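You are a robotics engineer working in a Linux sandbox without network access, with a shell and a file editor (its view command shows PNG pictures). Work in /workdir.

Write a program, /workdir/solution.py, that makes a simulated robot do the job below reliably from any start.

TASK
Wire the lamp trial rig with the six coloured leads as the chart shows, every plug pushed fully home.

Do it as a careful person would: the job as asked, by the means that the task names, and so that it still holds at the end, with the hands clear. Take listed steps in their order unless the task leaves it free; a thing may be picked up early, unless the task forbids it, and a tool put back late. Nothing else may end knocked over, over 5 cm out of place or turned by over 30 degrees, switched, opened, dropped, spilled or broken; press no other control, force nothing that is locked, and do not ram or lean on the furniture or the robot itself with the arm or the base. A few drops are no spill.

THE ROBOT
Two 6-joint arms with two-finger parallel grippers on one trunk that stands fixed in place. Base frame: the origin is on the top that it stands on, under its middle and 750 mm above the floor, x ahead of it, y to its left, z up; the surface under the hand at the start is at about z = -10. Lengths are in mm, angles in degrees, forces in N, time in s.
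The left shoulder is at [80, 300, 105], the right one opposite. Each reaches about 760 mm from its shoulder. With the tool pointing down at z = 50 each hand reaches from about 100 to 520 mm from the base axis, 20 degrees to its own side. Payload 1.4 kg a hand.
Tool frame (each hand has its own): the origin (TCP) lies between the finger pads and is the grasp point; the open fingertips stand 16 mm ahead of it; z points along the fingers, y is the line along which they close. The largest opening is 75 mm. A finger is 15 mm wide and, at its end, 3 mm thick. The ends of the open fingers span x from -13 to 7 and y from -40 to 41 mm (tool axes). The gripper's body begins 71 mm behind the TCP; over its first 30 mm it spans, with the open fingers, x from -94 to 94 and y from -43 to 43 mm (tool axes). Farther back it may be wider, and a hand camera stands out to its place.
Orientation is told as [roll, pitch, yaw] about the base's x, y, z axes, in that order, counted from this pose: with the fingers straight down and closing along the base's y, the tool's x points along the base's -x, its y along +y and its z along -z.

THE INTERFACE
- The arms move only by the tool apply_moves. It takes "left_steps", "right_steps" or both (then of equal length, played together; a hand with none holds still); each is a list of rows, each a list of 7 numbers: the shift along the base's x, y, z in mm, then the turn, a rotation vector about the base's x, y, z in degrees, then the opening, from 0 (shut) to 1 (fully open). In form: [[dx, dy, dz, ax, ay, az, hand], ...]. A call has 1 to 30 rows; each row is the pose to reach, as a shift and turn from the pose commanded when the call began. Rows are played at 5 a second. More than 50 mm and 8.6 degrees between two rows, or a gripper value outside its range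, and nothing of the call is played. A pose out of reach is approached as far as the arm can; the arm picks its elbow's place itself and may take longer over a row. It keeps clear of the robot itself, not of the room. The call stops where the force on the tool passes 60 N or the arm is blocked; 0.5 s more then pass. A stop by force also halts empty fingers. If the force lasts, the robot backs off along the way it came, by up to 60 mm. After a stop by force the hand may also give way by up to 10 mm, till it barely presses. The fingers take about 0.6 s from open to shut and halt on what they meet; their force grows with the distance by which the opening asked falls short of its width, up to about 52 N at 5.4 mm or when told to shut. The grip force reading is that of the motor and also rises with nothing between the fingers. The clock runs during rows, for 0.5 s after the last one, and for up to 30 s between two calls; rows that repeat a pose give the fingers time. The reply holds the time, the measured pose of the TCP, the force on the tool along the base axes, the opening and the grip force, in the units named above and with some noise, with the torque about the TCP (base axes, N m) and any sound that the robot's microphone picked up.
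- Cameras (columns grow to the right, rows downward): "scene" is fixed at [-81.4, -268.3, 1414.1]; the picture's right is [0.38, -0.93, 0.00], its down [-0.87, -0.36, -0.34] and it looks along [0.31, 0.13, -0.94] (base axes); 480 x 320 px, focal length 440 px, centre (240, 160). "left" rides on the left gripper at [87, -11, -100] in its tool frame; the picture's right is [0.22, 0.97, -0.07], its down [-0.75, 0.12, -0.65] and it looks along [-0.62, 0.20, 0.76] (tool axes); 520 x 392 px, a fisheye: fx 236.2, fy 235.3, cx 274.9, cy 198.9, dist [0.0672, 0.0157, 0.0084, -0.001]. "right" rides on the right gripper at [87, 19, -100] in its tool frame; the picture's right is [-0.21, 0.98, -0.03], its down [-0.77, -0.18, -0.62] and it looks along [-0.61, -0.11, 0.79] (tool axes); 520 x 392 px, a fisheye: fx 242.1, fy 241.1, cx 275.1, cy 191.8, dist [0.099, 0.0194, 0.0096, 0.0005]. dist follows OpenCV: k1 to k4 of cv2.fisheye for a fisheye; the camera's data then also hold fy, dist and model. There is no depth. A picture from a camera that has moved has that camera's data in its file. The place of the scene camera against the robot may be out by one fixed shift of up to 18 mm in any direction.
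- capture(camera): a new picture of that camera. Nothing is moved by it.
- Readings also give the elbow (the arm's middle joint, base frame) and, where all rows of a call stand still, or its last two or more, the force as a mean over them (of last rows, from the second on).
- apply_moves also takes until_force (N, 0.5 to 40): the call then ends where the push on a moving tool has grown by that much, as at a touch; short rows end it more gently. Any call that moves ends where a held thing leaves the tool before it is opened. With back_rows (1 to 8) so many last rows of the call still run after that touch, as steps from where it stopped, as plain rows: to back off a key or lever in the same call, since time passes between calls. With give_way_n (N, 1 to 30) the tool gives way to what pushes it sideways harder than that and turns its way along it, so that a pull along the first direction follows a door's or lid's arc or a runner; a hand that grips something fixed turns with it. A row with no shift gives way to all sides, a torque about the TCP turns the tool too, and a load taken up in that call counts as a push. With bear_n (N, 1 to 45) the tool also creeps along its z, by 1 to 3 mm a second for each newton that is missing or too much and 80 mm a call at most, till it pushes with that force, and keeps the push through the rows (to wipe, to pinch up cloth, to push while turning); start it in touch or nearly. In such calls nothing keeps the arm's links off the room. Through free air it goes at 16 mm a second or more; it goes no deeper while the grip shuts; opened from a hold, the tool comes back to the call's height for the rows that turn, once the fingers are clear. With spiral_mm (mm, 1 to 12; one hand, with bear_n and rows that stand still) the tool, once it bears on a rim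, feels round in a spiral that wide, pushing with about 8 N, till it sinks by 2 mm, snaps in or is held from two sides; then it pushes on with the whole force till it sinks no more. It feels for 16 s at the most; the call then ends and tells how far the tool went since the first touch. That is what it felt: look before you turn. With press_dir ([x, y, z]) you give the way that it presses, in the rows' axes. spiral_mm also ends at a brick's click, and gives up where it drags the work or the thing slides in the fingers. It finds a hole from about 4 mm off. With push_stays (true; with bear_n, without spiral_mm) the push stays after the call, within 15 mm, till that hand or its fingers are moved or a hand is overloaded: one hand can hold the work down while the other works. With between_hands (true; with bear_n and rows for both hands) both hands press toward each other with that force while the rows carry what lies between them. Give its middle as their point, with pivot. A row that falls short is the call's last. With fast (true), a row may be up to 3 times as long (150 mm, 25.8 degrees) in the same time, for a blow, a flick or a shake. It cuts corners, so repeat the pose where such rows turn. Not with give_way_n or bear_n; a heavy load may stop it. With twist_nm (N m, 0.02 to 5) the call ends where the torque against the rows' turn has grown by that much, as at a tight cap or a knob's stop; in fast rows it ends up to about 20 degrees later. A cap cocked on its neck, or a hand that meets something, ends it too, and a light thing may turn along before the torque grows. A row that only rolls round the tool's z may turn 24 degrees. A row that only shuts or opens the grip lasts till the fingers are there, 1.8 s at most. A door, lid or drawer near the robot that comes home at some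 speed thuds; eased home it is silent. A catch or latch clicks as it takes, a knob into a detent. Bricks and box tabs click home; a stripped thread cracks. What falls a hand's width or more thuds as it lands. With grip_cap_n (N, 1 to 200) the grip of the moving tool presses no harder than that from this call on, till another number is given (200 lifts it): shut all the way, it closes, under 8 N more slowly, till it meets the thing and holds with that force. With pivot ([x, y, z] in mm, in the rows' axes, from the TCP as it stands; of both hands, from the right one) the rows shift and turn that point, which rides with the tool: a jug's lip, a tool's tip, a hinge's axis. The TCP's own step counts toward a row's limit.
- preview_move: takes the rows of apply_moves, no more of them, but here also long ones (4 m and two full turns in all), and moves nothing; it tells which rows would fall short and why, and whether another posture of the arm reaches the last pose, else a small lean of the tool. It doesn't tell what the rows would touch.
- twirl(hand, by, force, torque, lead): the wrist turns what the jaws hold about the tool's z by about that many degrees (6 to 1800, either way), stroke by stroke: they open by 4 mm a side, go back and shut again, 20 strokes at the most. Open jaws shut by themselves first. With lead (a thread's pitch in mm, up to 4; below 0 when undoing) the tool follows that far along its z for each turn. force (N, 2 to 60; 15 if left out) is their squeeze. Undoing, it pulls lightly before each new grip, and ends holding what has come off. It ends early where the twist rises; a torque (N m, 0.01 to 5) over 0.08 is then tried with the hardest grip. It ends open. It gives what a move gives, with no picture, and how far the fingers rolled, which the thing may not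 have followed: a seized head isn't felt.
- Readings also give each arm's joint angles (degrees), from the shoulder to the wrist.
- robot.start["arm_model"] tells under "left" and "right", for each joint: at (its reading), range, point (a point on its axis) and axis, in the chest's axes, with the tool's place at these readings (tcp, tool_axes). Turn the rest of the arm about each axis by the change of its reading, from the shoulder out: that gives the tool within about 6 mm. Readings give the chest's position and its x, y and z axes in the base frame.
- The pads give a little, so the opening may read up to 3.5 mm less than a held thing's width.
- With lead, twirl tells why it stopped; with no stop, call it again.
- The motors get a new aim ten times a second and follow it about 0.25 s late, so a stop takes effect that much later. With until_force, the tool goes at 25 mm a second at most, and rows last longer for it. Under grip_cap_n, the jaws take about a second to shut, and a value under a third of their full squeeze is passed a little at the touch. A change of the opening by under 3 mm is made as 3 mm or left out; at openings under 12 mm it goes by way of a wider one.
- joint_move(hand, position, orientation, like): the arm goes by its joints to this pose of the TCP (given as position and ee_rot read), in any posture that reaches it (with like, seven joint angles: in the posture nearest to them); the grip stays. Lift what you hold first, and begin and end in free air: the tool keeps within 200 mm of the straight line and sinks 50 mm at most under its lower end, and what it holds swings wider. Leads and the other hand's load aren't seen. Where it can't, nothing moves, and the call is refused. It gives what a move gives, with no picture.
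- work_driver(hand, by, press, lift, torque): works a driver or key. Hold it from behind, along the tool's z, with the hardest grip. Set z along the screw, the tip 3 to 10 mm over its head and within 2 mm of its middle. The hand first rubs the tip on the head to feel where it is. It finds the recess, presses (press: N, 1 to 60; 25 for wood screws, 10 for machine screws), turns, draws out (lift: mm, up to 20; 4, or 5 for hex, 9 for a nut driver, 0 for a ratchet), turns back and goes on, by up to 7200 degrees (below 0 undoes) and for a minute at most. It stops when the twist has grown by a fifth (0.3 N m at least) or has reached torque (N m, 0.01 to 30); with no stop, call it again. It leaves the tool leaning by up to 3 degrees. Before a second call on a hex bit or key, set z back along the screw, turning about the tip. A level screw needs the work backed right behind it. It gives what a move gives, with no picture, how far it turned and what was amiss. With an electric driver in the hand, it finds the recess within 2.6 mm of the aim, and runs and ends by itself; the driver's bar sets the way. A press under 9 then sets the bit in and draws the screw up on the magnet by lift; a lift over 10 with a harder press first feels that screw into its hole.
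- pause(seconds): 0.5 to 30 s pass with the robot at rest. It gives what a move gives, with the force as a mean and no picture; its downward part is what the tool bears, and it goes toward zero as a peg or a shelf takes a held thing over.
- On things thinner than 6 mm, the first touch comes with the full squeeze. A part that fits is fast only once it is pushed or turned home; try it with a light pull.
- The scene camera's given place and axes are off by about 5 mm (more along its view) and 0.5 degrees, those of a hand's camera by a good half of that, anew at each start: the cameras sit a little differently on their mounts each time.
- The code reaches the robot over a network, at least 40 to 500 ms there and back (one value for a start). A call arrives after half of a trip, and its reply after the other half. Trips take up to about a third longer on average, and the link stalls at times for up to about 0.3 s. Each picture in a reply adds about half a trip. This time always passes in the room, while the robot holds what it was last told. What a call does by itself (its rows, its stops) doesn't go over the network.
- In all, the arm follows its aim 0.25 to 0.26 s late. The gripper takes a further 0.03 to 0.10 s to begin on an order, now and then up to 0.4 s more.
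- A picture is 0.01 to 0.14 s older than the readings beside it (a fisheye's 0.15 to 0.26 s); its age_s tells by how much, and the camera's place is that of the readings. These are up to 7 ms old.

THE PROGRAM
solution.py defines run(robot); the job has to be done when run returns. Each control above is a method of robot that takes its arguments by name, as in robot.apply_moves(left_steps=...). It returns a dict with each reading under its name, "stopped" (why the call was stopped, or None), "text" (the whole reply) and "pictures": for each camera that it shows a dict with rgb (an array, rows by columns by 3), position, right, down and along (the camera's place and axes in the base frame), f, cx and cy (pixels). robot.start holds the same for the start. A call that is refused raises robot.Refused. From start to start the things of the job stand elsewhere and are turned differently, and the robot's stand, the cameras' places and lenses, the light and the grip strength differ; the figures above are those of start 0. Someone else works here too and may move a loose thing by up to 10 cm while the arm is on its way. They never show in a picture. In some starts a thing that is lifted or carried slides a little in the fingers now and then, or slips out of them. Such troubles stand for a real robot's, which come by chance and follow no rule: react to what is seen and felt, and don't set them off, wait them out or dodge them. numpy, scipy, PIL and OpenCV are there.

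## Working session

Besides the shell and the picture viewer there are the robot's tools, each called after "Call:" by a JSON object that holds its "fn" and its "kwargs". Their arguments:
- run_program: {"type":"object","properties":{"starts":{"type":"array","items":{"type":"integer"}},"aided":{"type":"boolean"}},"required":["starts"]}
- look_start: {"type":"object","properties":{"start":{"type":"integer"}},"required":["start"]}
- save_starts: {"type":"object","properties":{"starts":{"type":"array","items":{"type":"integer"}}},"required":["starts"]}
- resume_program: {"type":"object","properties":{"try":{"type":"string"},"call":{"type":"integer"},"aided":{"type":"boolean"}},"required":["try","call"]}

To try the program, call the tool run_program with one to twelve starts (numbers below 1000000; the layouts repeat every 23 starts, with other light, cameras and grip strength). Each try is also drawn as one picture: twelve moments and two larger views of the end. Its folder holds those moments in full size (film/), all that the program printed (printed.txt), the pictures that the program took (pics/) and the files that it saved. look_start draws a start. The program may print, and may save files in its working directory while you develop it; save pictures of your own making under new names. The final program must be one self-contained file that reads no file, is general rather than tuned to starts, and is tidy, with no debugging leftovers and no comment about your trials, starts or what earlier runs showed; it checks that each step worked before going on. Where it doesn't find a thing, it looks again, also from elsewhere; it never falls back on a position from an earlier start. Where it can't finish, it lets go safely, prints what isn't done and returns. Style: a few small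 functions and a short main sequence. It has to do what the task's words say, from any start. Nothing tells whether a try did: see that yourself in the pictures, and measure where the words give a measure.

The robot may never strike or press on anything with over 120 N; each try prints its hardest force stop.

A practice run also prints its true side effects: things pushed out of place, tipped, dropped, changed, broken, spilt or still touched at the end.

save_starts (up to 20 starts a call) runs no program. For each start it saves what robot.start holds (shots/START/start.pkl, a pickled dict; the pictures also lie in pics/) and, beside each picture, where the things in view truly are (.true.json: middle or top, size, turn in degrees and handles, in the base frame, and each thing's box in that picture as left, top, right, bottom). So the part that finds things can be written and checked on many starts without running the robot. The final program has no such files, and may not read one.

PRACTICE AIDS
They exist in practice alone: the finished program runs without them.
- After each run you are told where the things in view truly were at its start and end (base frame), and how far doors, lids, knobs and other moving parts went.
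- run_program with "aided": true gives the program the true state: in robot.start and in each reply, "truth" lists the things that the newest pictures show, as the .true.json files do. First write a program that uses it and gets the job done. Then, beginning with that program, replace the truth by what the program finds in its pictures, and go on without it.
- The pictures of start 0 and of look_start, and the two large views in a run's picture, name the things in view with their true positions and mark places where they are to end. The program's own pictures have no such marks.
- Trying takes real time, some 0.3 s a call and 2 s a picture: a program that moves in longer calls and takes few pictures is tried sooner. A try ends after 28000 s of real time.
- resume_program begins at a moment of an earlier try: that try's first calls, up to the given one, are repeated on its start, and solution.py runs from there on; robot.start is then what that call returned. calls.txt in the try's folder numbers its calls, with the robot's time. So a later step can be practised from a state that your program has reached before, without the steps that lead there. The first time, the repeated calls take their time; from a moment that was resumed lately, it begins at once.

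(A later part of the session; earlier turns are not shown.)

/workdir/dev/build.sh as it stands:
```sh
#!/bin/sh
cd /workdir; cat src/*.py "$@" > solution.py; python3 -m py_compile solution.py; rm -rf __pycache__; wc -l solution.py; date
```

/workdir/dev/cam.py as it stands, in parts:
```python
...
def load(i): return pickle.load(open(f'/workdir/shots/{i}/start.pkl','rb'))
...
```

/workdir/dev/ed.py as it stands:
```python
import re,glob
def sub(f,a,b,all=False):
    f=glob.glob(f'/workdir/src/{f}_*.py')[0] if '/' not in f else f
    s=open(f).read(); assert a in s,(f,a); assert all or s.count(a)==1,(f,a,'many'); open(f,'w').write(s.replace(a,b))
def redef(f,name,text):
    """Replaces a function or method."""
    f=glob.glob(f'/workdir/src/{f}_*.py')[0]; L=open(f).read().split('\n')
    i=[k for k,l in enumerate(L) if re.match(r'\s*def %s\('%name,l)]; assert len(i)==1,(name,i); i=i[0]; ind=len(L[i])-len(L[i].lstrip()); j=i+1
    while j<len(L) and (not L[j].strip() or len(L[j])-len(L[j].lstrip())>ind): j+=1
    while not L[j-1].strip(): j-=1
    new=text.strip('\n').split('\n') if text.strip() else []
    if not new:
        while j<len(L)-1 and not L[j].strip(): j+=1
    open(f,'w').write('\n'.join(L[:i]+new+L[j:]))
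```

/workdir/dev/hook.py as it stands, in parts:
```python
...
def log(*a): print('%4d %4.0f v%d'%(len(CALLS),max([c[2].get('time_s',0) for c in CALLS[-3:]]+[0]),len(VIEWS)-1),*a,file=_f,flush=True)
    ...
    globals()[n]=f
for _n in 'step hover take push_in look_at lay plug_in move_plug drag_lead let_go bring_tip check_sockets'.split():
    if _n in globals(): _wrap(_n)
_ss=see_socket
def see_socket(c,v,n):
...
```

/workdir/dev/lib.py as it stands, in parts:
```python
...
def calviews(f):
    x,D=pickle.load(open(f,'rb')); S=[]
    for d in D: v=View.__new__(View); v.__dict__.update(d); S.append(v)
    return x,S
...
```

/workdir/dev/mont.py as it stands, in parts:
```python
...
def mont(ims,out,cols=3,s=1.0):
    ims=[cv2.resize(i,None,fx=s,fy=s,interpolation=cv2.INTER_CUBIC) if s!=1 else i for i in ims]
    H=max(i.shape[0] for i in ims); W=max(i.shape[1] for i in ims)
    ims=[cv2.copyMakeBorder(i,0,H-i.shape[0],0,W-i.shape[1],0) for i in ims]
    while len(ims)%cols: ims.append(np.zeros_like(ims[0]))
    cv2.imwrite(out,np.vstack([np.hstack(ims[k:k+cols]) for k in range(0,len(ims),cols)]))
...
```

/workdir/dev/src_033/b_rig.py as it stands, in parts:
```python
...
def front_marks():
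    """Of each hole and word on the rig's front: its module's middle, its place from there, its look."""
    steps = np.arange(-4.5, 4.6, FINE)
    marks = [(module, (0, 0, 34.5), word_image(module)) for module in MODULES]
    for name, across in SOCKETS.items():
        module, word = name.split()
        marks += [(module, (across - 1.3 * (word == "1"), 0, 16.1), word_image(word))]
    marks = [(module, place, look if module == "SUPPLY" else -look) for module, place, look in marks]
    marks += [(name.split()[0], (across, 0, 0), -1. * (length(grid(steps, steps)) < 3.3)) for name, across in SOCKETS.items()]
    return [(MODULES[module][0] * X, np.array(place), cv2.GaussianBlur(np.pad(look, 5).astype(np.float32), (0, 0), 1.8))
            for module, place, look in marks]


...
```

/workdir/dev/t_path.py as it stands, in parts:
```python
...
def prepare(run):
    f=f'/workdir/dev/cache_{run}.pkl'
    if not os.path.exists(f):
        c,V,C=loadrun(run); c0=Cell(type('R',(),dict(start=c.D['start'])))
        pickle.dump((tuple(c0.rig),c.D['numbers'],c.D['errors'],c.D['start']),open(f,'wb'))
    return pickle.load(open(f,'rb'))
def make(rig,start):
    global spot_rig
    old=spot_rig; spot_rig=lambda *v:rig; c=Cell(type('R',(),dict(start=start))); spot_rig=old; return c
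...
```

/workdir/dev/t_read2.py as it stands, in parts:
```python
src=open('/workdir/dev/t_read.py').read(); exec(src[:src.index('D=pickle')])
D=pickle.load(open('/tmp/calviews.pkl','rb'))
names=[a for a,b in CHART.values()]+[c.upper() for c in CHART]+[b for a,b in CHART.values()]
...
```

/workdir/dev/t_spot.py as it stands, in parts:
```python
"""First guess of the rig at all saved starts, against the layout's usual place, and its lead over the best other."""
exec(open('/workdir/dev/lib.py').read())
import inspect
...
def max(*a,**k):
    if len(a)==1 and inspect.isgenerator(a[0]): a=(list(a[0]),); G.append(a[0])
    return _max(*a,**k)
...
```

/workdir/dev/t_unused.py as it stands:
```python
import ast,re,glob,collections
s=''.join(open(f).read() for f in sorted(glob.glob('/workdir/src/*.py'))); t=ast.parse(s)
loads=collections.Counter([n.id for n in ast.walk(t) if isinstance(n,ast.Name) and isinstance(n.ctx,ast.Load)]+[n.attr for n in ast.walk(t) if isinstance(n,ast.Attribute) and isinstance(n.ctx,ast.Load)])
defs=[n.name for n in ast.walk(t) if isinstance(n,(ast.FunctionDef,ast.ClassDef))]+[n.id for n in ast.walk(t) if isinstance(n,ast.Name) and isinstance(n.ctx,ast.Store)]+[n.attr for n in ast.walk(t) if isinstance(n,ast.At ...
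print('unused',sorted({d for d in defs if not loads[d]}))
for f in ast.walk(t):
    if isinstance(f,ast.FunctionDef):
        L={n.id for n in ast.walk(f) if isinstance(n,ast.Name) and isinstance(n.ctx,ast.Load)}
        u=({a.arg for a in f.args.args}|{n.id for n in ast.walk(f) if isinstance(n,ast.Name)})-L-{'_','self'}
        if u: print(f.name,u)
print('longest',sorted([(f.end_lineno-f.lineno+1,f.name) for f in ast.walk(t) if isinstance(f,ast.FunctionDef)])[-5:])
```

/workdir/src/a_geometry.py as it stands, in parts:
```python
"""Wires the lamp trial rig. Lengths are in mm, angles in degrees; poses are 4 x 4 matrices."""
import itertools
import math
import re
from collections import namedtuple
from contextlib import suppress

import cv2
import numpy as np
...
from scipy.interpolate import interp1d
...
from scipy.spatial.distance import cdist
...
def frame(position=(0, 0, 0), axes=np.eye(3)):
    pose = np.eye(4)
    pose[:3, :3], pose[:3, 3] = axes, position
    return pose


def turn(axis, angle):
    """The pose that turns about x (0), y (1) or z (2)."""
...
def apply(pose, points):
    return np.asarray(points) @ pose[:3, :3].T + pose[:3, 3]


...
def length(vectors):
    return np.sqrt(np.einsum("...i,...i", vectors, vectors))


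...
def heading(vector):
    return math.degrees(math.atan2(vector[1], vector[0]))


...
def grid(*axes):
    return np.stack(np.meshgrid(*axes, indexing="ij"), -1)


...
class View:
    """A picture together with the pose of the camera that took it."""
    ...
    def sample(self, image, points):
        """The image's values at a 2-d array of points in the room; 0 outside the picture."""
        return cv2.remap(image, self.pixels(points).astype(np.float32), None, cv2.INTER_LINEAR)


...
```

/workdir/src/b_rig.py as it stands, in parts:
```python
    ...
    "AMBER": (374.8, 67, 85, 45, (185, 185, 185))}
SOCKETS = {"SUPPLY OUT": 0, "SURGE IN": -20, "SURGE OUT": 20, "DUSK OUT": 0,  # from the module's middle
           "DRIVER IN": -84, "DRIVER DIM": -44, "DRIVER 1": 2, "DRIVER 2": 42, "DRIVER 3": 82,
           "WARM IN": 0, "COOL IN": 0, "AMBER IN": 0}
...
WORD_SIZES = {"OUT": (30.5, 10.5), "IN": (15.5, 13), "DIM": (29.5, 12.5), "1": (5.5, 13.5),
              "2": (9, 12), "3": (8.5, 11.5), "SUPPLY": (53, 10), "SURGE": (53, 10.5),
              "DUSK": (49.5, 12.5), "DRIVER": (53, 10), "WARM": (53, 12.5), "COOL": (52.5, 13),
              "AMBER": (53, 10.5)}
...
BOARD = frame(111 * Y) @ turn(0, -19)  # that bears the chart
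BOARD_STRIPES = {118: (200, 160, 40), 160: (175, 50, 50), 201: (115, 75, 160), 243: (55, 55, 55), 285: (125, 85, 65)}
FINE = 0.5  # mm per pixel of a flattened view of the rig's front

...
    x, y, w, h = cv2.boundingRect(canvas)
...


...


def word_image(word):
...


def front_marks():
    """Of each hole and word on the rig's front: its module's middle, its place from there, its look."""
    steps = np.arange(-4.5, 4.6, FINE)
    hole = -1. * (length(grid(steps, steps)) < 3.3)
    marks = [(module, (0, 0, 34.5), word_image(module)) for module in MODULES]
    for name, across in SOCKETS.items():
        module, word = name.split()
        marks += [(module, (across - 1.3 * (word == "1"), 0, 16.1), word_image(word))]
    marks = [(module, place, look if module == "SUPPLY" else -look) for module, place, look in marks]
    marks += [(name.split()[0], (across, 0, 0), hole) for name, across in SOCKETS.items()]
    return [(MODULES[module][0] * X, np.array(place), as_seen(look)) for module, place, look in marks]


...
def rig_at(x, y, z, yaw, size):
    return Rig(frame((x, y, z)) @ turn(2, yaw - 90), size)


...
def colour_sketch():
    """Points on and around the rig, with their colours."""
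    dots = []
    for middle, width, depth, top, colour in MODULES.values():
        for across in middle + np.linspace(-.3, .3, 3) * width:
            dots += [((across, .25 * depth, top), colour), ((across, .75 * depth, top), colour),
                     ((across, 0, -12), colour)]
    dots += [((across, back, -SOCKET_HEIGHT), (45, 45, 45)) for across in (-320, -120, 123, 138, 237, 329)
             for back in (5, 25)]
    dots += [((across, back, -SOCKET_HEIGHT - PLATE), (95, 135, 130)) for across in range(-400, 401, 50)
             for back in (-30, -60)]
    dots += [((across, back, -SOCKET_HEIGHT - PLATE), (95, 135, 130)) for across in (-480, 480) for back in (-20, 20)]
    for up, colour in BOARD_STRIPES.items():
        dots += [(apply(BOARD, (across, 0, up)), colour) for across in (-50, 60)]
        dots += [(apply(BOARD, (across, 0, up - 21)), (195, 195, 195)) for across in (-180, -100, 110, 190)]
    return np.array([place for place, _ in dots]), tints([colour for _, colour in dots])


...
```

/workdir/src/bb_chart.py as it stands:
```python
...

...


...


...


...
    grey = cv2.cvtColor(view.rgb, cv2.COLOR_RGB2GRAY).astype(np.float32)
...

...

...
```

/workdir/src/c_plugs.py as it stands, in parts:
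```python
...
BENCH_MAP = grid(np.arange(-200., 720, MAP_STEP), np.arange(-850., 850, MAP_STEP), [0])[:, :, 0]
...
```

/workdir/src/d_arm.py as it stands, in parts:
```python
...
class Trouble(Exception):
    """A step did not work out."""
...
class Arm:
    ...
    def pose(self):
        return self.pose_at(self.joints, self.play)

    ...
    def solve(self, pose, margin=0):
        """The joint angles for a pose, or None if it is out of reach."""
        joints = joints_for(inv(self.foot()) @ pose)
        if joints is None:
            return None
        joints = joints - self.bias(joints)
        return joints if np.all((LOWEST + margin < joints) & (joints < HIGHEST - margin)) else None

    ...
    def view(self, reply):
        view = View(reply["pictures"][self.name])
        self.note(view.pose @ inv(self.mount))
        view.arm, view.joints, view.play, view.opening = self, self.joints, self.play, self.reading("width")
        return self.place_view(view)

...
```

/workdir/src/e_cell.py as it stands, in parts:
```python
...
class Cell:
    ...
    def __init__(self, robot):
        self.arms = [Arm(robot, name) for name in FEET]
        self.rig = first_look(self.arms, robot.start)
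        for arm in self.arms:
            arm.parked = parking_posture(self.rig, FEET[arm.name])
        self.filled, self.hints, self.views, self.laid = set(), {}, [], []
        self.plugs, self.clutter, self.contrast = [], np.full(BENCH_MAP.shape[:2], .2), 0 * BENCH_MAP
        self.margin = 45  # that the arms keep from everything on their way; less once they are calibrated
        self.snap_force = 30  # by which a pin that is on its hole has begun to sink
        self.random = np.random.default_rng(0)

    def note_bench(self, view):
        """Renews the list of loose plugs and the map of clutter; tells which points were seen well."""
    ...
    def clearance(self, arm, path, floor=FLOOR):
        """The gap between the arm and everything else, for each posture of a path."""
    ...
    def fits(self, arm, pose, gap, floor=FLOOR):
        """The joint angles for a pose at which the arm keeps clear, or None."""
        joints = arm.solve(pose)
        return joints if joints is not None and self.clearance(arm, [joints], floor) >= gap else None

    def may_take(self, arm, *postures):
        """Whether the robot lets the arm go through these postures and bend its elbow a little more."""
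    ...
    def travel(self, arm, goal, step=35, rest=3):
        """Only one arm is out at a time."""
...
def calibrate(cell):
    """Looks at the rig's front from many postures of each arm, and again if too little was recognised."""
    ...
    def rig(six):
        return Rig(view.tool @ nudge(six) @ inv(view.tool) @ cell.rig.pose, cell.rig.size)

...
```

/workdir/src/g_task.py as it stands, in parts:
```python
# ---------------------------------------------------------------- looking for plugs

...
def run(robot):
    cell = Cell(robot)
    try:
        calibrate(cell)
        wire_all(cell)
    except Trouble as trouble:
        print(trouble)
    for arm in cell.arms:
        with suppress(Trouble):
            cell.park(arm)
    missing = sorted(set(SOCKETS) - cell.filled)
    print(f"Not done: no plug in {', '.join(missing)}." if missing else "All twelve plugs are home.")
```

View /workdir/v/a.png

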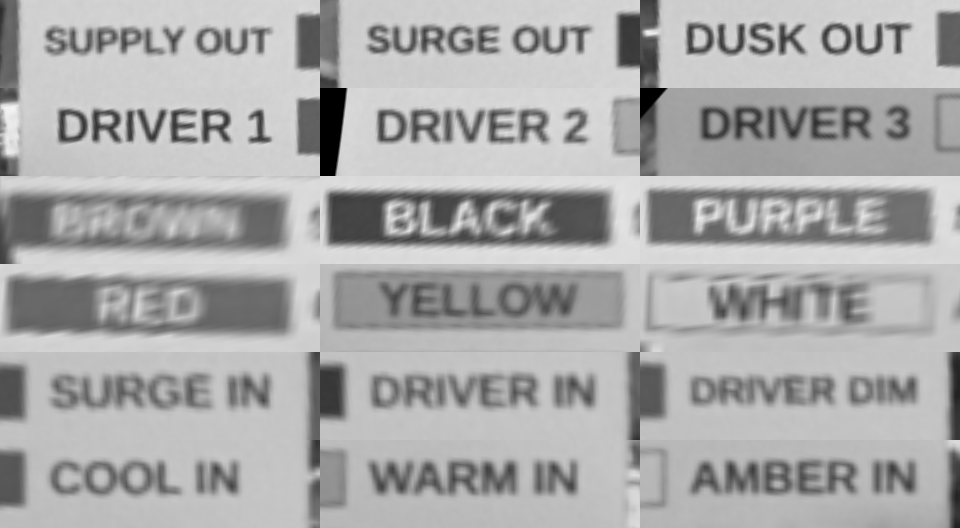

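```bash
cd /workdir && grep -n "CHART" src/*.py | cut -c1-170; cat dev/t_spot.py; python3 - <<'E'
exec(open('dev/ed.py').read())
sub('a',"from scipy.optimize import least_squares","from scipy.optimize import least_squares, linear_sum_assignment")
redef('b','word_image','''
def lettering(text, size, font=cv2.FONT_HERSHEY_SIMPLEX):
    canvas = np.zeros((120, 100 * len(text)), np.uint8)
    cv2.putText(canvas, text, (15, 90), font, 3, 255, 12)
    x, y, w, h = cv2.boundingRect(canvas)
    return cv2.resize(canvas[y:y + h, x:x + w] if w else canvas, size, interpolation=cv2.INTER_AREA) / 255


def as_seen(look):
    return cv2.GaussianBlur(np.pad(look, 5).astype(np.float32), (0, 0), 1.8)


def word_image(word):
    return lettering(word, [round(side / FINE) for side in WORD_SIZES[word]])
''')
sub('b','''np.array(place), cv2.GaussianBlur(np.pad(look, 5).astype(np.float32), (0, 0), 1.8))
            for module, place, look in marks]''',"np.array(place), as_seen(look)) for module, place, look in marks]")
open('src/bb_chart.py','w').write('''# ---------------------------------------------------------------- reading the chart

# The chart has three columns of six fields: a socket, a lead's colour, the socket of that lead's other end.
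FIELDS = grid([-130, 10, 148], [0], np.linspace(286, 82, 6)).reshape(-1, 3)
TEXTS = [*SOCKETS, "black", "brown", "purple", "red", "white", "yellow"]
LETTER_WIDTHS = {" I": 28, "123": 56, "LT": 61, "EPSVY": 67, "ABCDHKNRU": 72, "GO": 78, "M": 83, "W": 94}
LEGIBLE = .75


def text_look(text):
    """A text as the chart sets it, shrunk if it is too long for its field."""
    letters = [lettering(letter, (width - 10, 70), cv2.FONT_HERSHEY_COMPLEX * (letter == "1"))
               for letter in text.upper() for group, width in LETTER_WIDTHS.items() if letter in group]
    line = np.hstack([np.pad(letter, ((0, 0), (5, 5))) for letter in letters])
    height, widest = (16.2, 113.5) if text in SOCKETS else (17.3, 98)
    scale = min(height / line.shape[0], widest / line.shape[1]) / FINE
    return as_seen(cv2.resize(line, None, fx=scale, fy=scale, interpolation=cv2.INTER_AREA))


TEXT_LOOKS = [text_look(text) for text in TEXTS]


def text_scores(view, rig):
    """How well each field shows each text; the last letter, in which alone some differ, counts for a third."""
    grey = cv2.cvtColor(view.rgb, cv2.COLOR_RGB2GRAY).astype(np.float32)
    window = grid(np.arange(22, -22, -FINE), [0], np.arange(-80, 80, FINE))[:, 0, :, ::-1]

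    def score(flat, look):
        whole, last = (cv2.matchTemplate(flat[:, cut:], look[:, cut:], cv2.TM_CCOEFF_NORMED)
                       for cut in (0, look.shape[1] - 36))
        return max((2 * sign * whole + cv2.dilate(sign * last, np.ones((5, 5)))).max() / 3 for sign in (-1, 1))

    flats = (view.sample(grey, apply(rig.pose @ BOARD, field + window)) for field in FIELDS)
    return np.array([[score(flat, look) for look in TEXT_LOOKS] for flat in flats])


''')
E
sed -i "s#glob.glob(f'/workdir/src/{f}\*.py')#glob.glob(f'/workdir/src/{f}_*.py')#" dev/ed.py; ls src; tail -c 200 src/b_rig.py | cat -A | tail -4
cat > dev/t_read.py <<'E'
exec(open('/workdir/dev/lib.py').read())
D=pickle.load(open('/tmp/calviews.pkl','rb'))
TRUE=[TEXTS.index(t) for t in "SUPPLY OUT,SURGE OUT,DUSK OUT,DRIVER 1,DRIVER 2,DRIVER 3,brown,black,purple,red,yellow,white,SURGE IN,DRIVER IN,DRIVER DIM,COOL IN,WARM IN,AMBER IN".split(',')]
names=[TEXTS[i] for i in TRUE]; out={}
for run,(numbers,views) in list(D.items())[int(sys.argv[1])::2]:
    S=[]; t=time.time()
    for d in views: v=View.__new__(View); v.__dict__.update(d); S.append(text_scores(v,rig_at(*numbers))[:,TRUE])
    out[run]=S
    s=np.max(S,0); ok=(linear_sum_assignment(-s)[1]==np.arange(18)).all(); d=np.diag(s); m=d[:,None]+d-s-s.T+9*np.eye(18); i,j=np.unravel_index(m.argmin(),m.shape)
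    print(run,ok,'low %.2f %s n%d margin %.3f %s/%s  own %d %.0fs'%(d.min(),names[d.argmin()],(d<LEGIBLE).sum(),m.min(),names[i],names[j],(s.argmax(1)!=np.arange(18)).sum(),time.time()-t),flush=True)
pickle.dump(out,open(f'/tmp/scores{sys.argv[1]}.pkl','wb')); print(d.round(2))
E
echo 0 1 | xargs -n1 -P2 python3 dev/t_read.py | sort
```

```text
src/b_rig.py:12:CHART = {"brown": ("SUPPLY OUT", "SURGE IN"), "black": ("SURGE OUT", "DRIVER IN"),
src/f_plan.py:88:    left, right = (cell.rig.socket(name)[:3, 3] for name in CHART[colour])
src/f_plan.py:95:    return sum(in_bow(cell, colour, spots) * (cell.filled >= set(ends)) * 1 for colour, ends in CHART.items()) > 0
src/f_plan.py:150:        near = length(BENCH_MAP - np.mean([cell.rig.socket(name)[:3, 3] for name in CHART[colour]], 0)) < 550
src/g_task.py:26:    count = len(set(CHART[colour]) - cell.filled)
src/g_task.py:27:    middle = np.mean([MODULES[name.split()[0]][0] for name in CHART[colour]])
src/g_task.py:219:    ends = [end for end in zip(plugs[:1] + plugs[-1:], CHART[colour], (1, -1)) if end[1] not in cell.filled]
src/g_task.py:220:    anchor = next((cell.rig.socket(name)[:3, 3] for name in CHART[colour] if name in cell.filled), None)
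src/g_task.py:242:        if cell.filled >= set(CHART[colour]) or failures > 4:
src/g_task.py:266:        waiting = list(CHART)
"""First guess of the rig at all saved starts, against the layout's usual place, and its lead over the best other."""
exec(open('/workdir/dev/lib.py').read())
import inspect
from multiprocessing import Pool
R=pickle.load(open('/workdir/dev/rigs.pkl','rb')); _max=max; G=[]
def max(*a,**k):
    if len(a)==1 and inspect.isgenerator(a[0]): a=(list(a[0]),); G.append(a[0])
    return _max(*a,**k)
def one(i):
    t=time.time(); G.clear(); r=Cell(type('R',(),dict(start=load(i)))).rig; A=np.array(G[0]); b=A[A[:,0].argmax()]
    other=A[(length(A[:,1:3]-b[1:3])>90)|(abs(A[:,4]-b[4])>14),0].max()
    return i,np.array([*r.pose[:2,3],heading(r.pose[:,1])])-R[i%23][[0,1,3]],time.time()-t,b[0],other
if __name__=='__main__':
    cv2.setNumThreads(1)
    O=Pool(2).map(one,sorted(map(int,os.listdir('/workdir/shots')),key=lambda i:(i%23,i)))
    for k in range(23): print(k,*['%d%s %.0f/%.0f'%(o[0],o[1].round().astype(int).tolist(),o[3],o[4]) for o in O if o[0]%23==k])
    print(np.mean([o[2] for o in O]),np.sort([o[3]/o[4] for o in O])[:10])
a_geometry.py
b_rig.py
bb_chart.py
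c_plugs.py
d_arm.py
e_cell.py
f_plan.py
g_task.py
    return np.vstack([find_marks(view, Rig(rig.pose @ frame(depth * Y), rig.size), reach, MARKS[:len(MODULES)])$
                      for depth in np.linspace(-.6, .6, 5) * reach])$
$
$
015_start1 True low 0.83 SURGE IN n0 margin 0.126 DRIVER 1/DRIVER 3  own 0 10s
015_start2 True low 0.84 SUPPLY OUT n0 margin 0.120 DRIVER 1/DRIVER 3  own 0 10s
015_start3 True low 0.84 SURGE OUT n0 margin 0.113 DRIVER 1/DRIVER 3  own 0 10s
015_start4 True low 0.70 SURGE IN n2 margin 0.089 DRIVER 1/DRIVER 3  own 0 10s
015_start5 True low 0.63 SURGE IN n4 margin 0.121 DRIVER 1/DRIVER 3  own 0 10s
015_start6 True low 0.89 white n0 margin 0.131 DRIVER 1/DRIVER 3  own 0 10s
016_start3 True low 0.65 SUPPLY OUT n2 margin 0.127 DRIVER 3/DRIVER 2  own 0 10s
016_start4 True low 0.74 SURGE IN n1 margin 0.117 DRIVER 1/DRIVER 3  own 0 10s
019_start3 True low 0.37 SUPPLY OUT n2 margin 0.090 SUPPLY OUT/SURGE OUT  own 1 10s
019_start4 True low 0.74 SURGE IN n1 margin 0.107 DRIVER 1/DRIVER 3  own 0 10s
019_start7 True low 0.83 SURGE IN n0 margin 0.127 DRIVER 3/DRIVER 2  own 0 10s
023_start1 True low 0.88 white n0 margin 0.106 DRIVER 1/DRIVER 3  own 0 10s
023_start15 True low 0.53 brown n1 margin 0.092 DRIVER 1/DRIVER 3  own 1 10s
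023_start22 True low 0.71 SURGE IN n2 margin 0.111 DRIVER 1/DRIVER 3  own 0 10s
023_start6 True low 0.79 SUPPLY OUT n0 margin 0.130 DRIVER 3/DRIVER 1  own 0 10s
024_start1 True low 0.83 SUPPLY OUT n0 margin 0.109 DRIVER 1/DRIVER 3  own 0 10s
024_start12 True low 0.90 white n0 margin 0.110 DRIVER 1/DRIVER 3  own 0 10s
024_start20 False low 0.29 DRIVER 2 n17 margin -0.291 DRIVER 2/purple  own 17 10s
024_start22 True low 0.75 SURGE OUT n0 margin 0.123 DRIVER 1/DRIVER 3  own 0 10s
025_start46 True low 0.88 white n0 margin 0.107 DRIVER 1/DRIVER 3  own 0 10s
025_start47 True low 0.82 brown n0 margin 0.136 DRIVER 1/DRIVER 3  own 0 10s
025_start48 True low 0.67 SUPPLY OUT n1 margin 0.090 DRIVER 1/DRIVER 3  own 0 10s
025_start51 True low 0.85 SUPPLY OUT n0 margin 0.101 DRIVER 1/DRIVER 3  own 0 10s
025_start53 True low 0.77 SURGE IN n0 margin 0.118 DRIVER 2/DRIVER 3  own 0 10s
025_start66 True low 0.66 SUPPLY OUT n1 margin 0.139 DRIVER 2/DRIVER 3  own 0 10s
026_start70 True low 0.33 SUPPLY OUT n2 margin 0.000 SUPPLY OUT/SURGE OUT  own 1 10s
027_start55 True low 0.76 SUPPLY OUT n0 margin 0.109 DRIVER 1/DRIVER 3  own 0 10s
027_start56 True low 0.83 SUPPLY OUT n0 margin 0.118 DRIVER 1/DRIVER 3  own 0 10s
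027_start57 True low 0.84 brown n0 margin 0.078 DRIVER 1/DRIVER 3  own 0 10s
031_start59 True low 0.84 brown n0 margin 0.104 DRIVER 1/DRIVER 3  own 0 10s
031_start60 True low 0.88 SURGE IN n0 margin 0.122 DRIVER 1/DRIVER 3  own 0 10s
031_start62 True low 0.80 SUPPLY OUT n0 margin 0.065 DRIVER 1/DRIVER 3  own 0 10s
031_start77 True low 0.87 white n0 margin 0.106 DRIVER 1/DRIVER 3  own 0 10s
032_start112 True low 0.68 SURGE IN n3 margin 0.104 DRIVER 1/DRIVER 3  own 0 9s
032_start63 True low 0.88 white n0 margin 0.111 DRIVER 1/DRIVER 3  own 0 10s
032_start64 True low 0.80 SUPPLY OUT n0 margin 0.105 DRIVER 1/DRIVER 3  own 0 10s
032_start65 True low 0.36 SUPPLY OUT n2 margin 0.058 SUPPLY OUT/SURGE OUT  own 2 10s
032_start67 True low 0.78 SUPPLY OUT n0 margin 0.114 DRIVER 3/DRIVER 1  own 0 10s
033_start116 True low 0.88 SURGE IN n0 margin 0.115 DRIVER 1/DRIVER 3  own 0 10s
033_start93 True low 0.87 white n0 margin 0.116 DRIVER 1/DRIVER 3  own 0 10s
[0.89 0.91 0.93 0.95 0.93 0.91 0.9  0.93 0.92 0.95 0.93 0.89 0.88 0.9  0.9  0.91 0.91 0.92]
[0.92 0.96 0.97 0.92 0.95 0.92 0.88 0.91 0.91 0.94 0.92 0.87 0.91 0.92 0.92 0.92 0.92 0.94]
```

```bash
cd /workdir && python3 - <<'E'
exec(open('dev/ed.py').read())
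sub('b','''CHART = {"brown": ("SUPPLY OUT", "SURGE IN"), "black": ("SURGE OUT", "DRIVER IN"),
         "purple": ("DUSK OUT", "DRIVER DIM"), "red": ("DRIVER 1", "COOL IN"),
         "yellow": ("DRIVER 2", "WARM IN"), "white": ("DRIVER 3", "AMBER IN")}
''','')
for f in 'fg': sub(f,'CHART','cell.chart',all=True)
sub('e','''        self.filled, self.hints, self.views, self.laid = set(), {}, [], []
        self.plugs, self.clutter, self.contrast = [], np.full(BENCH_MAP.shape[:2], .2), 0 * BENCH_MAP
''','''        self.views = []  # of the rig's front
        self.chart = {}  # for each colour its left and its right socket
        self.filled = set()
        self.plugs = []  # that lie loose
        self.hints = {}  # for each colour, where to look first
        self.laid = []  # where plugs were laid since one last went home
        self.clutter, self.contrast = np.full(BENCH_MAP.shape[:2], .2), 0 * BENCH_MAP
''')
redef('g','look_at','''
def views_of(cell, spot, yaws, tilts):
    """Looks at a spot from one posture after another, the nearest first."""
    postures = [(arm, arm.solve(frame(spot) @ turn(2, yaw) @ turn(1, 180 - tilt) @ frame((-25, 0, -140))))
                for arm in cell.arms for yaw in yaws for tilt in tilts]
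    for arm, joints in sorted((each for each in postures if each[1] is not None),
                              key=lambda each: length(each[1] - each[0].joints)):
        if cell.clearance(arm, [joints]) > 20 and cell.may_take(arm, joints):
            with suppress(Trouble):
                cell.travel(arm, joints)
                yield arm.look()


def read_chart(cell):
    """Each text stands on the chart once; a field that the views so far don't show well gets a closer look."""
    scores = np.max([text_scores(view, cell.rig) for view in cell.views], 0)
    yaws = heading(cell.rig.pose[:, 1]) + np.arange(-50, 51, 25)
    for index, field in enumerate(apply(cell.rig.pose @ BOARD, FIELDS)):
        views = itertools.islice(views_of(cell, field, yaws, (40, 55, 70)), 3)
        while scores[index].max() < LEGIBLE and (view := next(views, None)):
            scores = np.maximum(scores, text_scores(view, cell.rig))
    fields, texts = linear_sum_assignment(scores, maximize=True)
    left, colours, right = texts.reshape(3, -1)
    if np.sum(scores[fields, texts] < FAINT) > 1 or colours.min() < len(SOCKETS):
        raise Trouble("the chart can't be read")
    return {TEXTS[colour]: [TEXTS[end] for end in sorted(ends)] for colour, *ends in zip(colours, left, right)}


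def look_at(cell, spot):
    """Looks down on a spot of the bench; tells which points of the map were seen well."""
    view = next(views_of(cell, spot, range(0, 360, 30), (-35, -15, 5, 25)), None)
    return cell.note_bench(view) if view else np.zeros(cell.clutter.shape, bool)
''')
sub('g',"-- looking for plugs","-- looking at the chart and for plugs")
sub('bb',"LEGIBLE = .75","FAINT, LEGIBLE = .6, .75  # scores of a text")
sub('g','''        calibrate(cell)
''','''        calibrate(cell)
        cell.chart = read_chart(cell)
''')
sub('dev/hook.py',"check_sockets'.split()","check_sockets read_chart'.split()")
E
cat > dev/t.py <<'E'
__name__='x'; exec(open('/workdir/dev/t_path.py').read())
S={**pickle.load(open('/tmp/scores0.pkl','rb')),**pickle.load(open('/tmp/scores1.pkl','rb'))}
W=sorted([(round(float(s[i].max()),2),i,int(s[i].argmax())) for r,L in S.items() for s in L for i in range(18) if s[i].argmax()!=i])[::-1]; print(W[:25])
for run in open('dev/R.txt').read().split():
    first,numbers,errors,start=prepare(run); c=make(rig_at(*numbers),start); n=[]
    for a,e in zip(c.arms,errors): a.errors=e
    for spot in apply(c.rig.pose@BOARD,FIELDS):
        n.append(sum(c.fits(a,frame(spot)@turn(2,numbers[3]+y)@turn(1,180-t)@frame((-25,0,-140)),20) is not None for a in c.arms for y in range(-50,51,25) for t in(40,55,70)))
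    print(run,min(n),n[::6],end='; ')
E
python3 dev/t.py
```

```text
[(0.88, 5, 3), (0.88, 5, 3), (0.87, 5, 3), (0.87, 5, 3), (0.86, 5, 4), (0.86, 5, 3), (0.86, 5, 3), (0.84, 5, 3), (0.84, 5, 3), (0.84, 5, 3), (0.84, 5, 3), (0.83, 5, 3), (0.83, 1, 9), (0.82, 5, 4), (0.82, 5, 3), (0.81, 5, 3), (0.8, 5, 4), (0.8, 5, 3), (0.8, 5, 3), (0.8, 5, 3), (0.8, 5, 3), (0.79, 5, 3), (0.79, 5, 3), (0.79, 5, 3), (0.77, 5, 3)]
019_start3 1 [2, 1, 2]; 019_start4 3 [4, 3, 3]; 023_start15 2 [4, 2, 3]; 023_start6 0 [3, 2, 0]; 024_start12 2 [3, 2, 2]; 024_start22 3 [3, 4, 5]; 025_start46 2 [4, 2, 3]; 025_start47 3 [5, 3, 4]; 025_start48 3 [4, 3, 3]; 025_start51 3 [4, 3, 3]; 025_start53 3 [4, 4, 3]; 026_start89 1 [4, 3, 1]; 027_start55 3 [4, 3, 3]; 027_start56 2 [2, 2, 3]; 027_start57 2 [5, 2, 3]; 031_start59 3 [3, 3, 3]; 031_start60 2 [4, 2, 3]; 031_start62 2 [3, 4, 2]; 031_start77 2 [4, 2, 3]; 032_start112 1 [4, 3, 1]; 032_start63 2 [2, 3, 3]; 032_start64 2 [3, 4, 2]; 032_start65 3 [4, 3, 3]; 032_start67 3 [3, 3, 3]; 033_start116 3 [5, 3, 4]; 033_start93 3 [5, 3, 4]; 
```

```bash
cd /workdir && python3 dev/t_spot.py > /tmp/spot_old.txt; tail -1 /tmp/spot_old.txt; cp src/b_rig.py /tmp/b_keep.py; python3 - <<'E'
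exec(open('dev/ed.py').read())
sub('b','''BOARD_STRIPES = {118: (200, 160, 40), 160: (175, 50, 50), 201: (115, 75, 160), 243: (55, 55, 55), 285: (125, 85, 65)}''','''BOARD_STRIPES = dict.fromkeys((118,160,201,243,285),(130,90,80))''')
E
python3 dev/t_spot.py > /tmp/spot_new.txt; cp /tmp/b_keep.py src/b_rig.py; cat /tmp/spot_new.txt | cut -c1-200
```

```text
9.41635668536891 [1.31 1.51 1.52 1.56 1.58 1.62 1.63 1.66 1.78 1.79]
Still running in the background as job /tmp/bash_jobs.1000/0d04bccafc1d (pid 10702).
```

```bash
cd /workdir && cut -c1-150 /tmp/spot_new.txt; grep -n "^BOARD_STRIPES" src/b_rig.py | cut -c1-80; cat > dev/t.py <<'E'
__name__='x'; exec(open('/workdir/dev/t_path.py').read())
S={**pickle.load(open('/tmp/scores0.pkl','rb')),**pickle.load(open('/tmp/scores1.pkl','rb'))}; D=pickle.load(open('/tmp/calviews.pkl','rb'))
W=sorted([(round(float(s[i].max()),2),round(float(s[i,i]),2),i,r,k) for r,L in S.items() for k,s in enumerate(L) for i in range(18) if s[i].argmax()!=i])[::-1][:16]; print([w[:3] for w in W]); ims=[]
for _,_,i,r,k in W:
    v=View.__new__(View); v.__dict__.update(D[r][1][k]); ims.append(v.sample(v.rgb,apply(rig_at(*D[r][0]).pose@BOARD,FIELDS[i]+grid(np.arange(22, -22, -FINE), [0], np.arange(-80, 80, FINE))[:, 0, :, ::-1]))[...,::-1])
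mont(ims,'v/a.png',4)
for run in open('dev/R.txt').read().split():
    first,numbers,errors,start=prepare(run); c=make(rig_at(*numbers),start); n=[]
    for a,e in zip(c.arms,errors): a.errors=e
    for spot in apply(c.rig.pose@BOARD,FIELDS):
        n.append([sum(c.fits(a,frame(spot)@turn(2,numbers[3]+y)@turn(1,180-t)@frame((-25,0,-140)),20) is not None for a in c.arms for y in range(-60,61,15)) for t in(25,40,55,70,85)])
    print(run[9:],np.sum(n,1).min(),np.min(n,0),end='; ')
E
python3 dev/t.py
```

```text
0 0[0, -4, 0] 121/65 23[4, 7, 0] 107/45 1012[4, 0, 0] 115/67 1035[-3, 3, 0] 109/57 1058[0, 4, 0] 97/53
1 1[-23, 7, 3] 88/54 24[-4, -4, 1] 87/55 1013[-8, -4, 3] 87/61 1036[-8, 14, -3] 81/56
2 2[-7, 12, 0] 93/56 25[-15, 19, 2] 85/49 1014[-15, 4, 1] 101/62 1037[-22, 8, 1] 92/42
3 3[-4, 4, -1] 114/61 26[0, -4, -4] 105/55 1015[7, 4, -1] 98/63 1038[14, 8, -3] 94/54
4 4[-19, -4, -2] 85/62 27[-18, -11, -1] 57/31 1016[-22, -8, -1] 88/70 1039[-22, 0, -2] 57/27
5 5[-4, 0, 0] 94/62 28[18, 11, 0] 96/58 1017[15, -11, 2] 60/24 1040[-4, -4, 1] 121/74
6 6[-8, -8, -1] 86/57 29[23, 26, 1] 44/22 1018[7, 4, -3] 82/62 1041[19, -8, 1] 50/28
7 7[0, -4, 1] 118/74 30[-11, -12, 2] 92/59 1019[-4, -8, 1] 108/65 1042[-7, -12, 0] 93/62
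8 8[0, 0, 1] 109/63 31[8, -4, 2] 119/63 54[4, 0, 0] 60/20 1020[0, -8, 1] 112/64 1043[0, -12, 1] 111/64
9 9[0, -4, 0] 98/59 1021[8, 0, -1] 87/55 1044[0, 0, -1] 90/55
10 10[0, 0, 0] 92/51 1022[-4, 15, -1] 116/59 1045[-8, 19, 0] 109/52
11 11[0, 4, 0] 86/46 1000[0, -22, 0] 106/62 1023[4, -18, 0] 86/45 1046[8, -26, 1] 107/69
12 12[-4, 0, 0] 86/53 1001[-15, -3, 0] 111/51 1024[-8, -3, -2] 99/51 1047[-15, 4, 3] 90/46
13 13[0, 0, 0] 99/59 1002[7, -4, -1] 102/69 1025[4, 0, -1] 105/59 1048[0, 0, -1] 104/61
14 14[0, 0, -1] 99/53 1003[-4, 18, -1] 97/66 1026[0, 0, -1] 104/59 1049[0, 7, -1] 111/55
15 15[-7, 0, -2] 112/67 1004[-19, 8, -2] 103/56 1027[-11, -4, -3] 67/27 1050[-11, -11, -3] 118/62
16 16[0, 7, 0] 111/54 1005[0, 0, 0] 91/38 1028[7, 0, 0] 112/69 1051[11, 3, 0] 107/36
17 17[0, 0, 0] 82/46 1006[0, 0, 0] 75/43 1029[-16, 31, -3] 92/51 1052[-16, 15, -3] 100/49
18 18[-8, 0, -1] 87/36 1007[-11, 19, -1] 67/32 1030[-7, 4, 0] 93/36 1053[-4, -4, -1] 88/38
19 19[4, -4, 0] 115/63 1008[-3, 3, 0] 93/51 1031[0, -7, 1] 63/21 1054[4, -8, 0] 113/65
20 20[0, 4, 1] 67/31 1009[7, -33, 0] 81/41 1032[11, -37, 0] 103/56 1055[18, -29, 1] 97/54
21 21[-4, -4, 1] 90/56 1010[-23, -7, 1] 100/61 1033[4, -7, -1] 82/51 1056[-8, -7, 1] 112/52
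22 22[-7, -4, 1] 94/40 1011[-7, -19, 1] 89/36 1034[7, -4, 2] 90/32 1057[-7, 0, 2] 92/49
9.540875616280928 [1.26 1.33 1.38 1.43 1.45 1.46 1.48 1.51 1.51 1.52]
18:BOARD_STRIPES = {118: (200, 160, 40), 160: (175, 50, 50), 201: (115, 75, 160)
[(0.88, 0.88, 5), (0.88, 0.87, 5), (0.87, 0.87, 5), (0.87, 0.86, 5), (0.86, 0.86, 5), (0.86, 0.84, 5), (0.86, 0.84, 5), (0.84, 0.84, 5), (0.84, 0.82, 5), (0.84, 0.82, 5), (0.84, 0.81, 5), (0.83, 0.82, 5), (0.83, 0.24, 1), (0.82, 0.8, 5), (0.82, 0.8, 5), (0.81, 0.8, 5)]
3 13 [0 0 0 2 8]; 4 12 [0 0 0 5 7]; 15 14 [0 0 0 4 7]; 6 5 [0 0 0 0 5]; 12 14 [0 0 0 4 8]; 22 15 [0 0 0 5 8]; 46 14 [0 0 0 4 7]; 47 12 [0 0 0 5 6]; 48 12 [0 0 0 5 6]; 51 12 [0 0 0 5 7]; 53 16 [0 0 0 5 8]; 89 9 [0 0 0 2 5]; 55 12 [0 0 0 5 6]; 56 12 [0 0 0 3 6]; 57 12 [0 0 0 5 6]; 59 12 [0 0 0 4 6]; 60 13 [0 0 0 5 7]; 62 13 [0 0 0 4 8]; 77 12 [0 0 0 4 6]; 112 8 [0 0 0 1 5]; 63 15 [0 0 0 3 8]; 64 16 [0 0 0 5 8]; 65 11 [0 0 0 4 6]; 67 12 [0 0 0 4 6]; 116 12 [0 0 0 5 6]; 93 12 [0 0 0 5 5]; 
```

View /workdir/v/a.png

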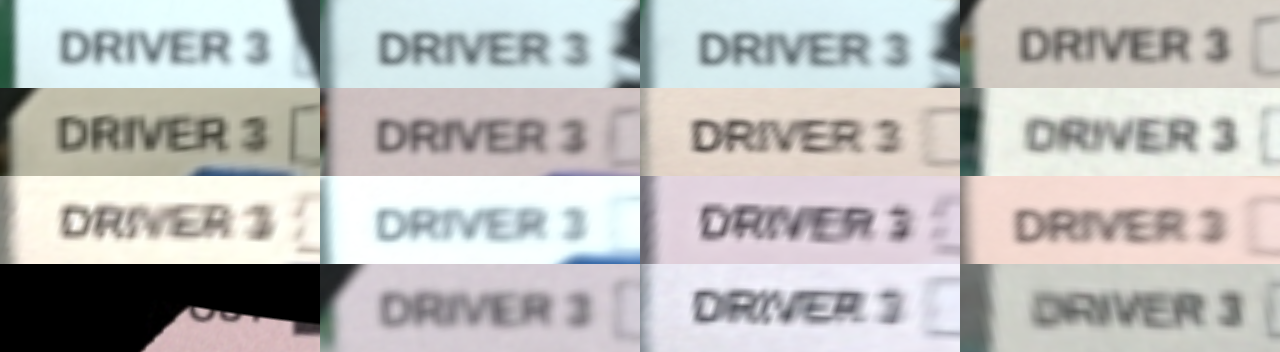

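```bash
cd /workdir && python3 - <<'E'
exec(open('dev/ed.py').read())
sub('b','''BOARD_STRIPES = {118: (200, 160, 40), 160: (175, 50, 50), 201: (115, 75, 160), 243: (55, 55, 55), 285: (125, 85, 65)}
''','''CHART_ROWS = np.linspace(285, 80, 6)  # up the board
''')
sub('b','''    for up, colour in BOARD_STRIPES.items():
        dots += [(apply(BOARD, (across, 0, up)), colour)''','''    for up in CHART_ROWS[:-1]:
        dots += [(apply(BOARD, (across, 0, up)), (130, 90, 80))''')
sub('bb',"np.linspace(286, 82, 6)","CHART_ROWS")
sub('bb',"FAINT, LEGIBLE = .6, .75  # scores of a text\n","")
s=open('src/bb_chart.py').read()
open('src/bb_chart.py','w').write(s+'''def best_reading(scores):
    """The text for each field, none of them twice, and how plain it is: below 0 not seen, over 1 beyond doubt."""
    _, texts = linear_sum_assignment(scores, maximize=True)
    own = scores[:, texts].diagonal()
    loss = own - scores[:, texts]
    loss_by_swap = (loss + loss.T + np.eye(len(texts))).min(1)
    return texts, np.minimum((own - .55) / .2, loss_by_swap / .06)


''')
redef('g','read_chart','''
def read_chart(cell):
    """A field that the views so far don't show plainly gets closer looks; one alone follows from the others."""
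    scores = np.max([text_scores(view, cell.rig) for view in cell.views], 0)
    yaws = heading(cell.rig.pose[:, 1]) + np.arange(-45, 46, 15)
    for index, field in enumerate(apply(cell.rig.pose @ BOARD, FIELDS)):
        views = itertools.islice(views_of(cell, field, yaws, (55, 70, 85)), 3)
        while best_reading(scores)[1][index] < 1 and (view := next(views, None)):
            scores = np.maximum(scores, text_scores(view, cell.rig))
    texts, plainness = best_reading(scores)
    left, colours, right = texts.reshape(3, -1)
    if np.sum(plainness < 0) > 1 or colours.min() < len(SOCKETS):
        raise Trouble("the chart can't be read")
    return {TEXTS[colour]: [TEXTS[end] for end in sorted(ends)] for colour, *ends in zip(colours, left, right)}
''')
sub('a','"""Wires the lamp trial rig. Lengths are in mm, angles in degrees; poses are 4 x 4 matrices."""','''"""Wires the lamp trial rig.

The hand cameras first look at the rig's lettering from many postures, which tells where the rig is and how far
the arms' readings are off, and the chart is read. Then each plug is found, laid anew if it can't be taken as it
lies, carried to its socket and pushed till it snaps home. Last the sockets are looked over and the arms parked.

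Lengths are in mm, angles in degrees; poses are 4 x 4 matrices.
"""''')
sub('b',"# from the module's middle\n","# left to right; from the module's middle\n")
sub('dev/hook.py',"_ss=see_socket","""_br=best_reading; _last=[0]
def best_reading(s):
    r=_br(s)
    if _last[0]!=len(VIEWS): _last[0]=len(VIEWS); log('plain',np.sort(r[1])[:3],r[1].argsort()[:3])
    return r
_ss=see_socket""")
E
awk 'length>120{print FILENAME": "FNR": "$0}' src/*.py; python3 dev/t_unused.py; dev/build.sh dev/hook.py; python3 - <<'E'
used=set([*range(32),46,47,48,51,*range(53,58),59,60,*range(62,68),70,77,89,93,112,116,*range(1000,1059)])
print({l:2300+l for l in (3,19,20,15)})
E
```

```text
unused ['_', '__init__', 'run']
longest [(18, 'push_in'), (20, 'plug_in'), (20, 'see_held'), (20, 'ways_to_drag'), (22, 'spot_rig')]
1610 solution.py
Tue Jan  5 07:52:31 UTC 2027
{3: 2303, 19: 2319, 20: 2320, 15: 2315}
```

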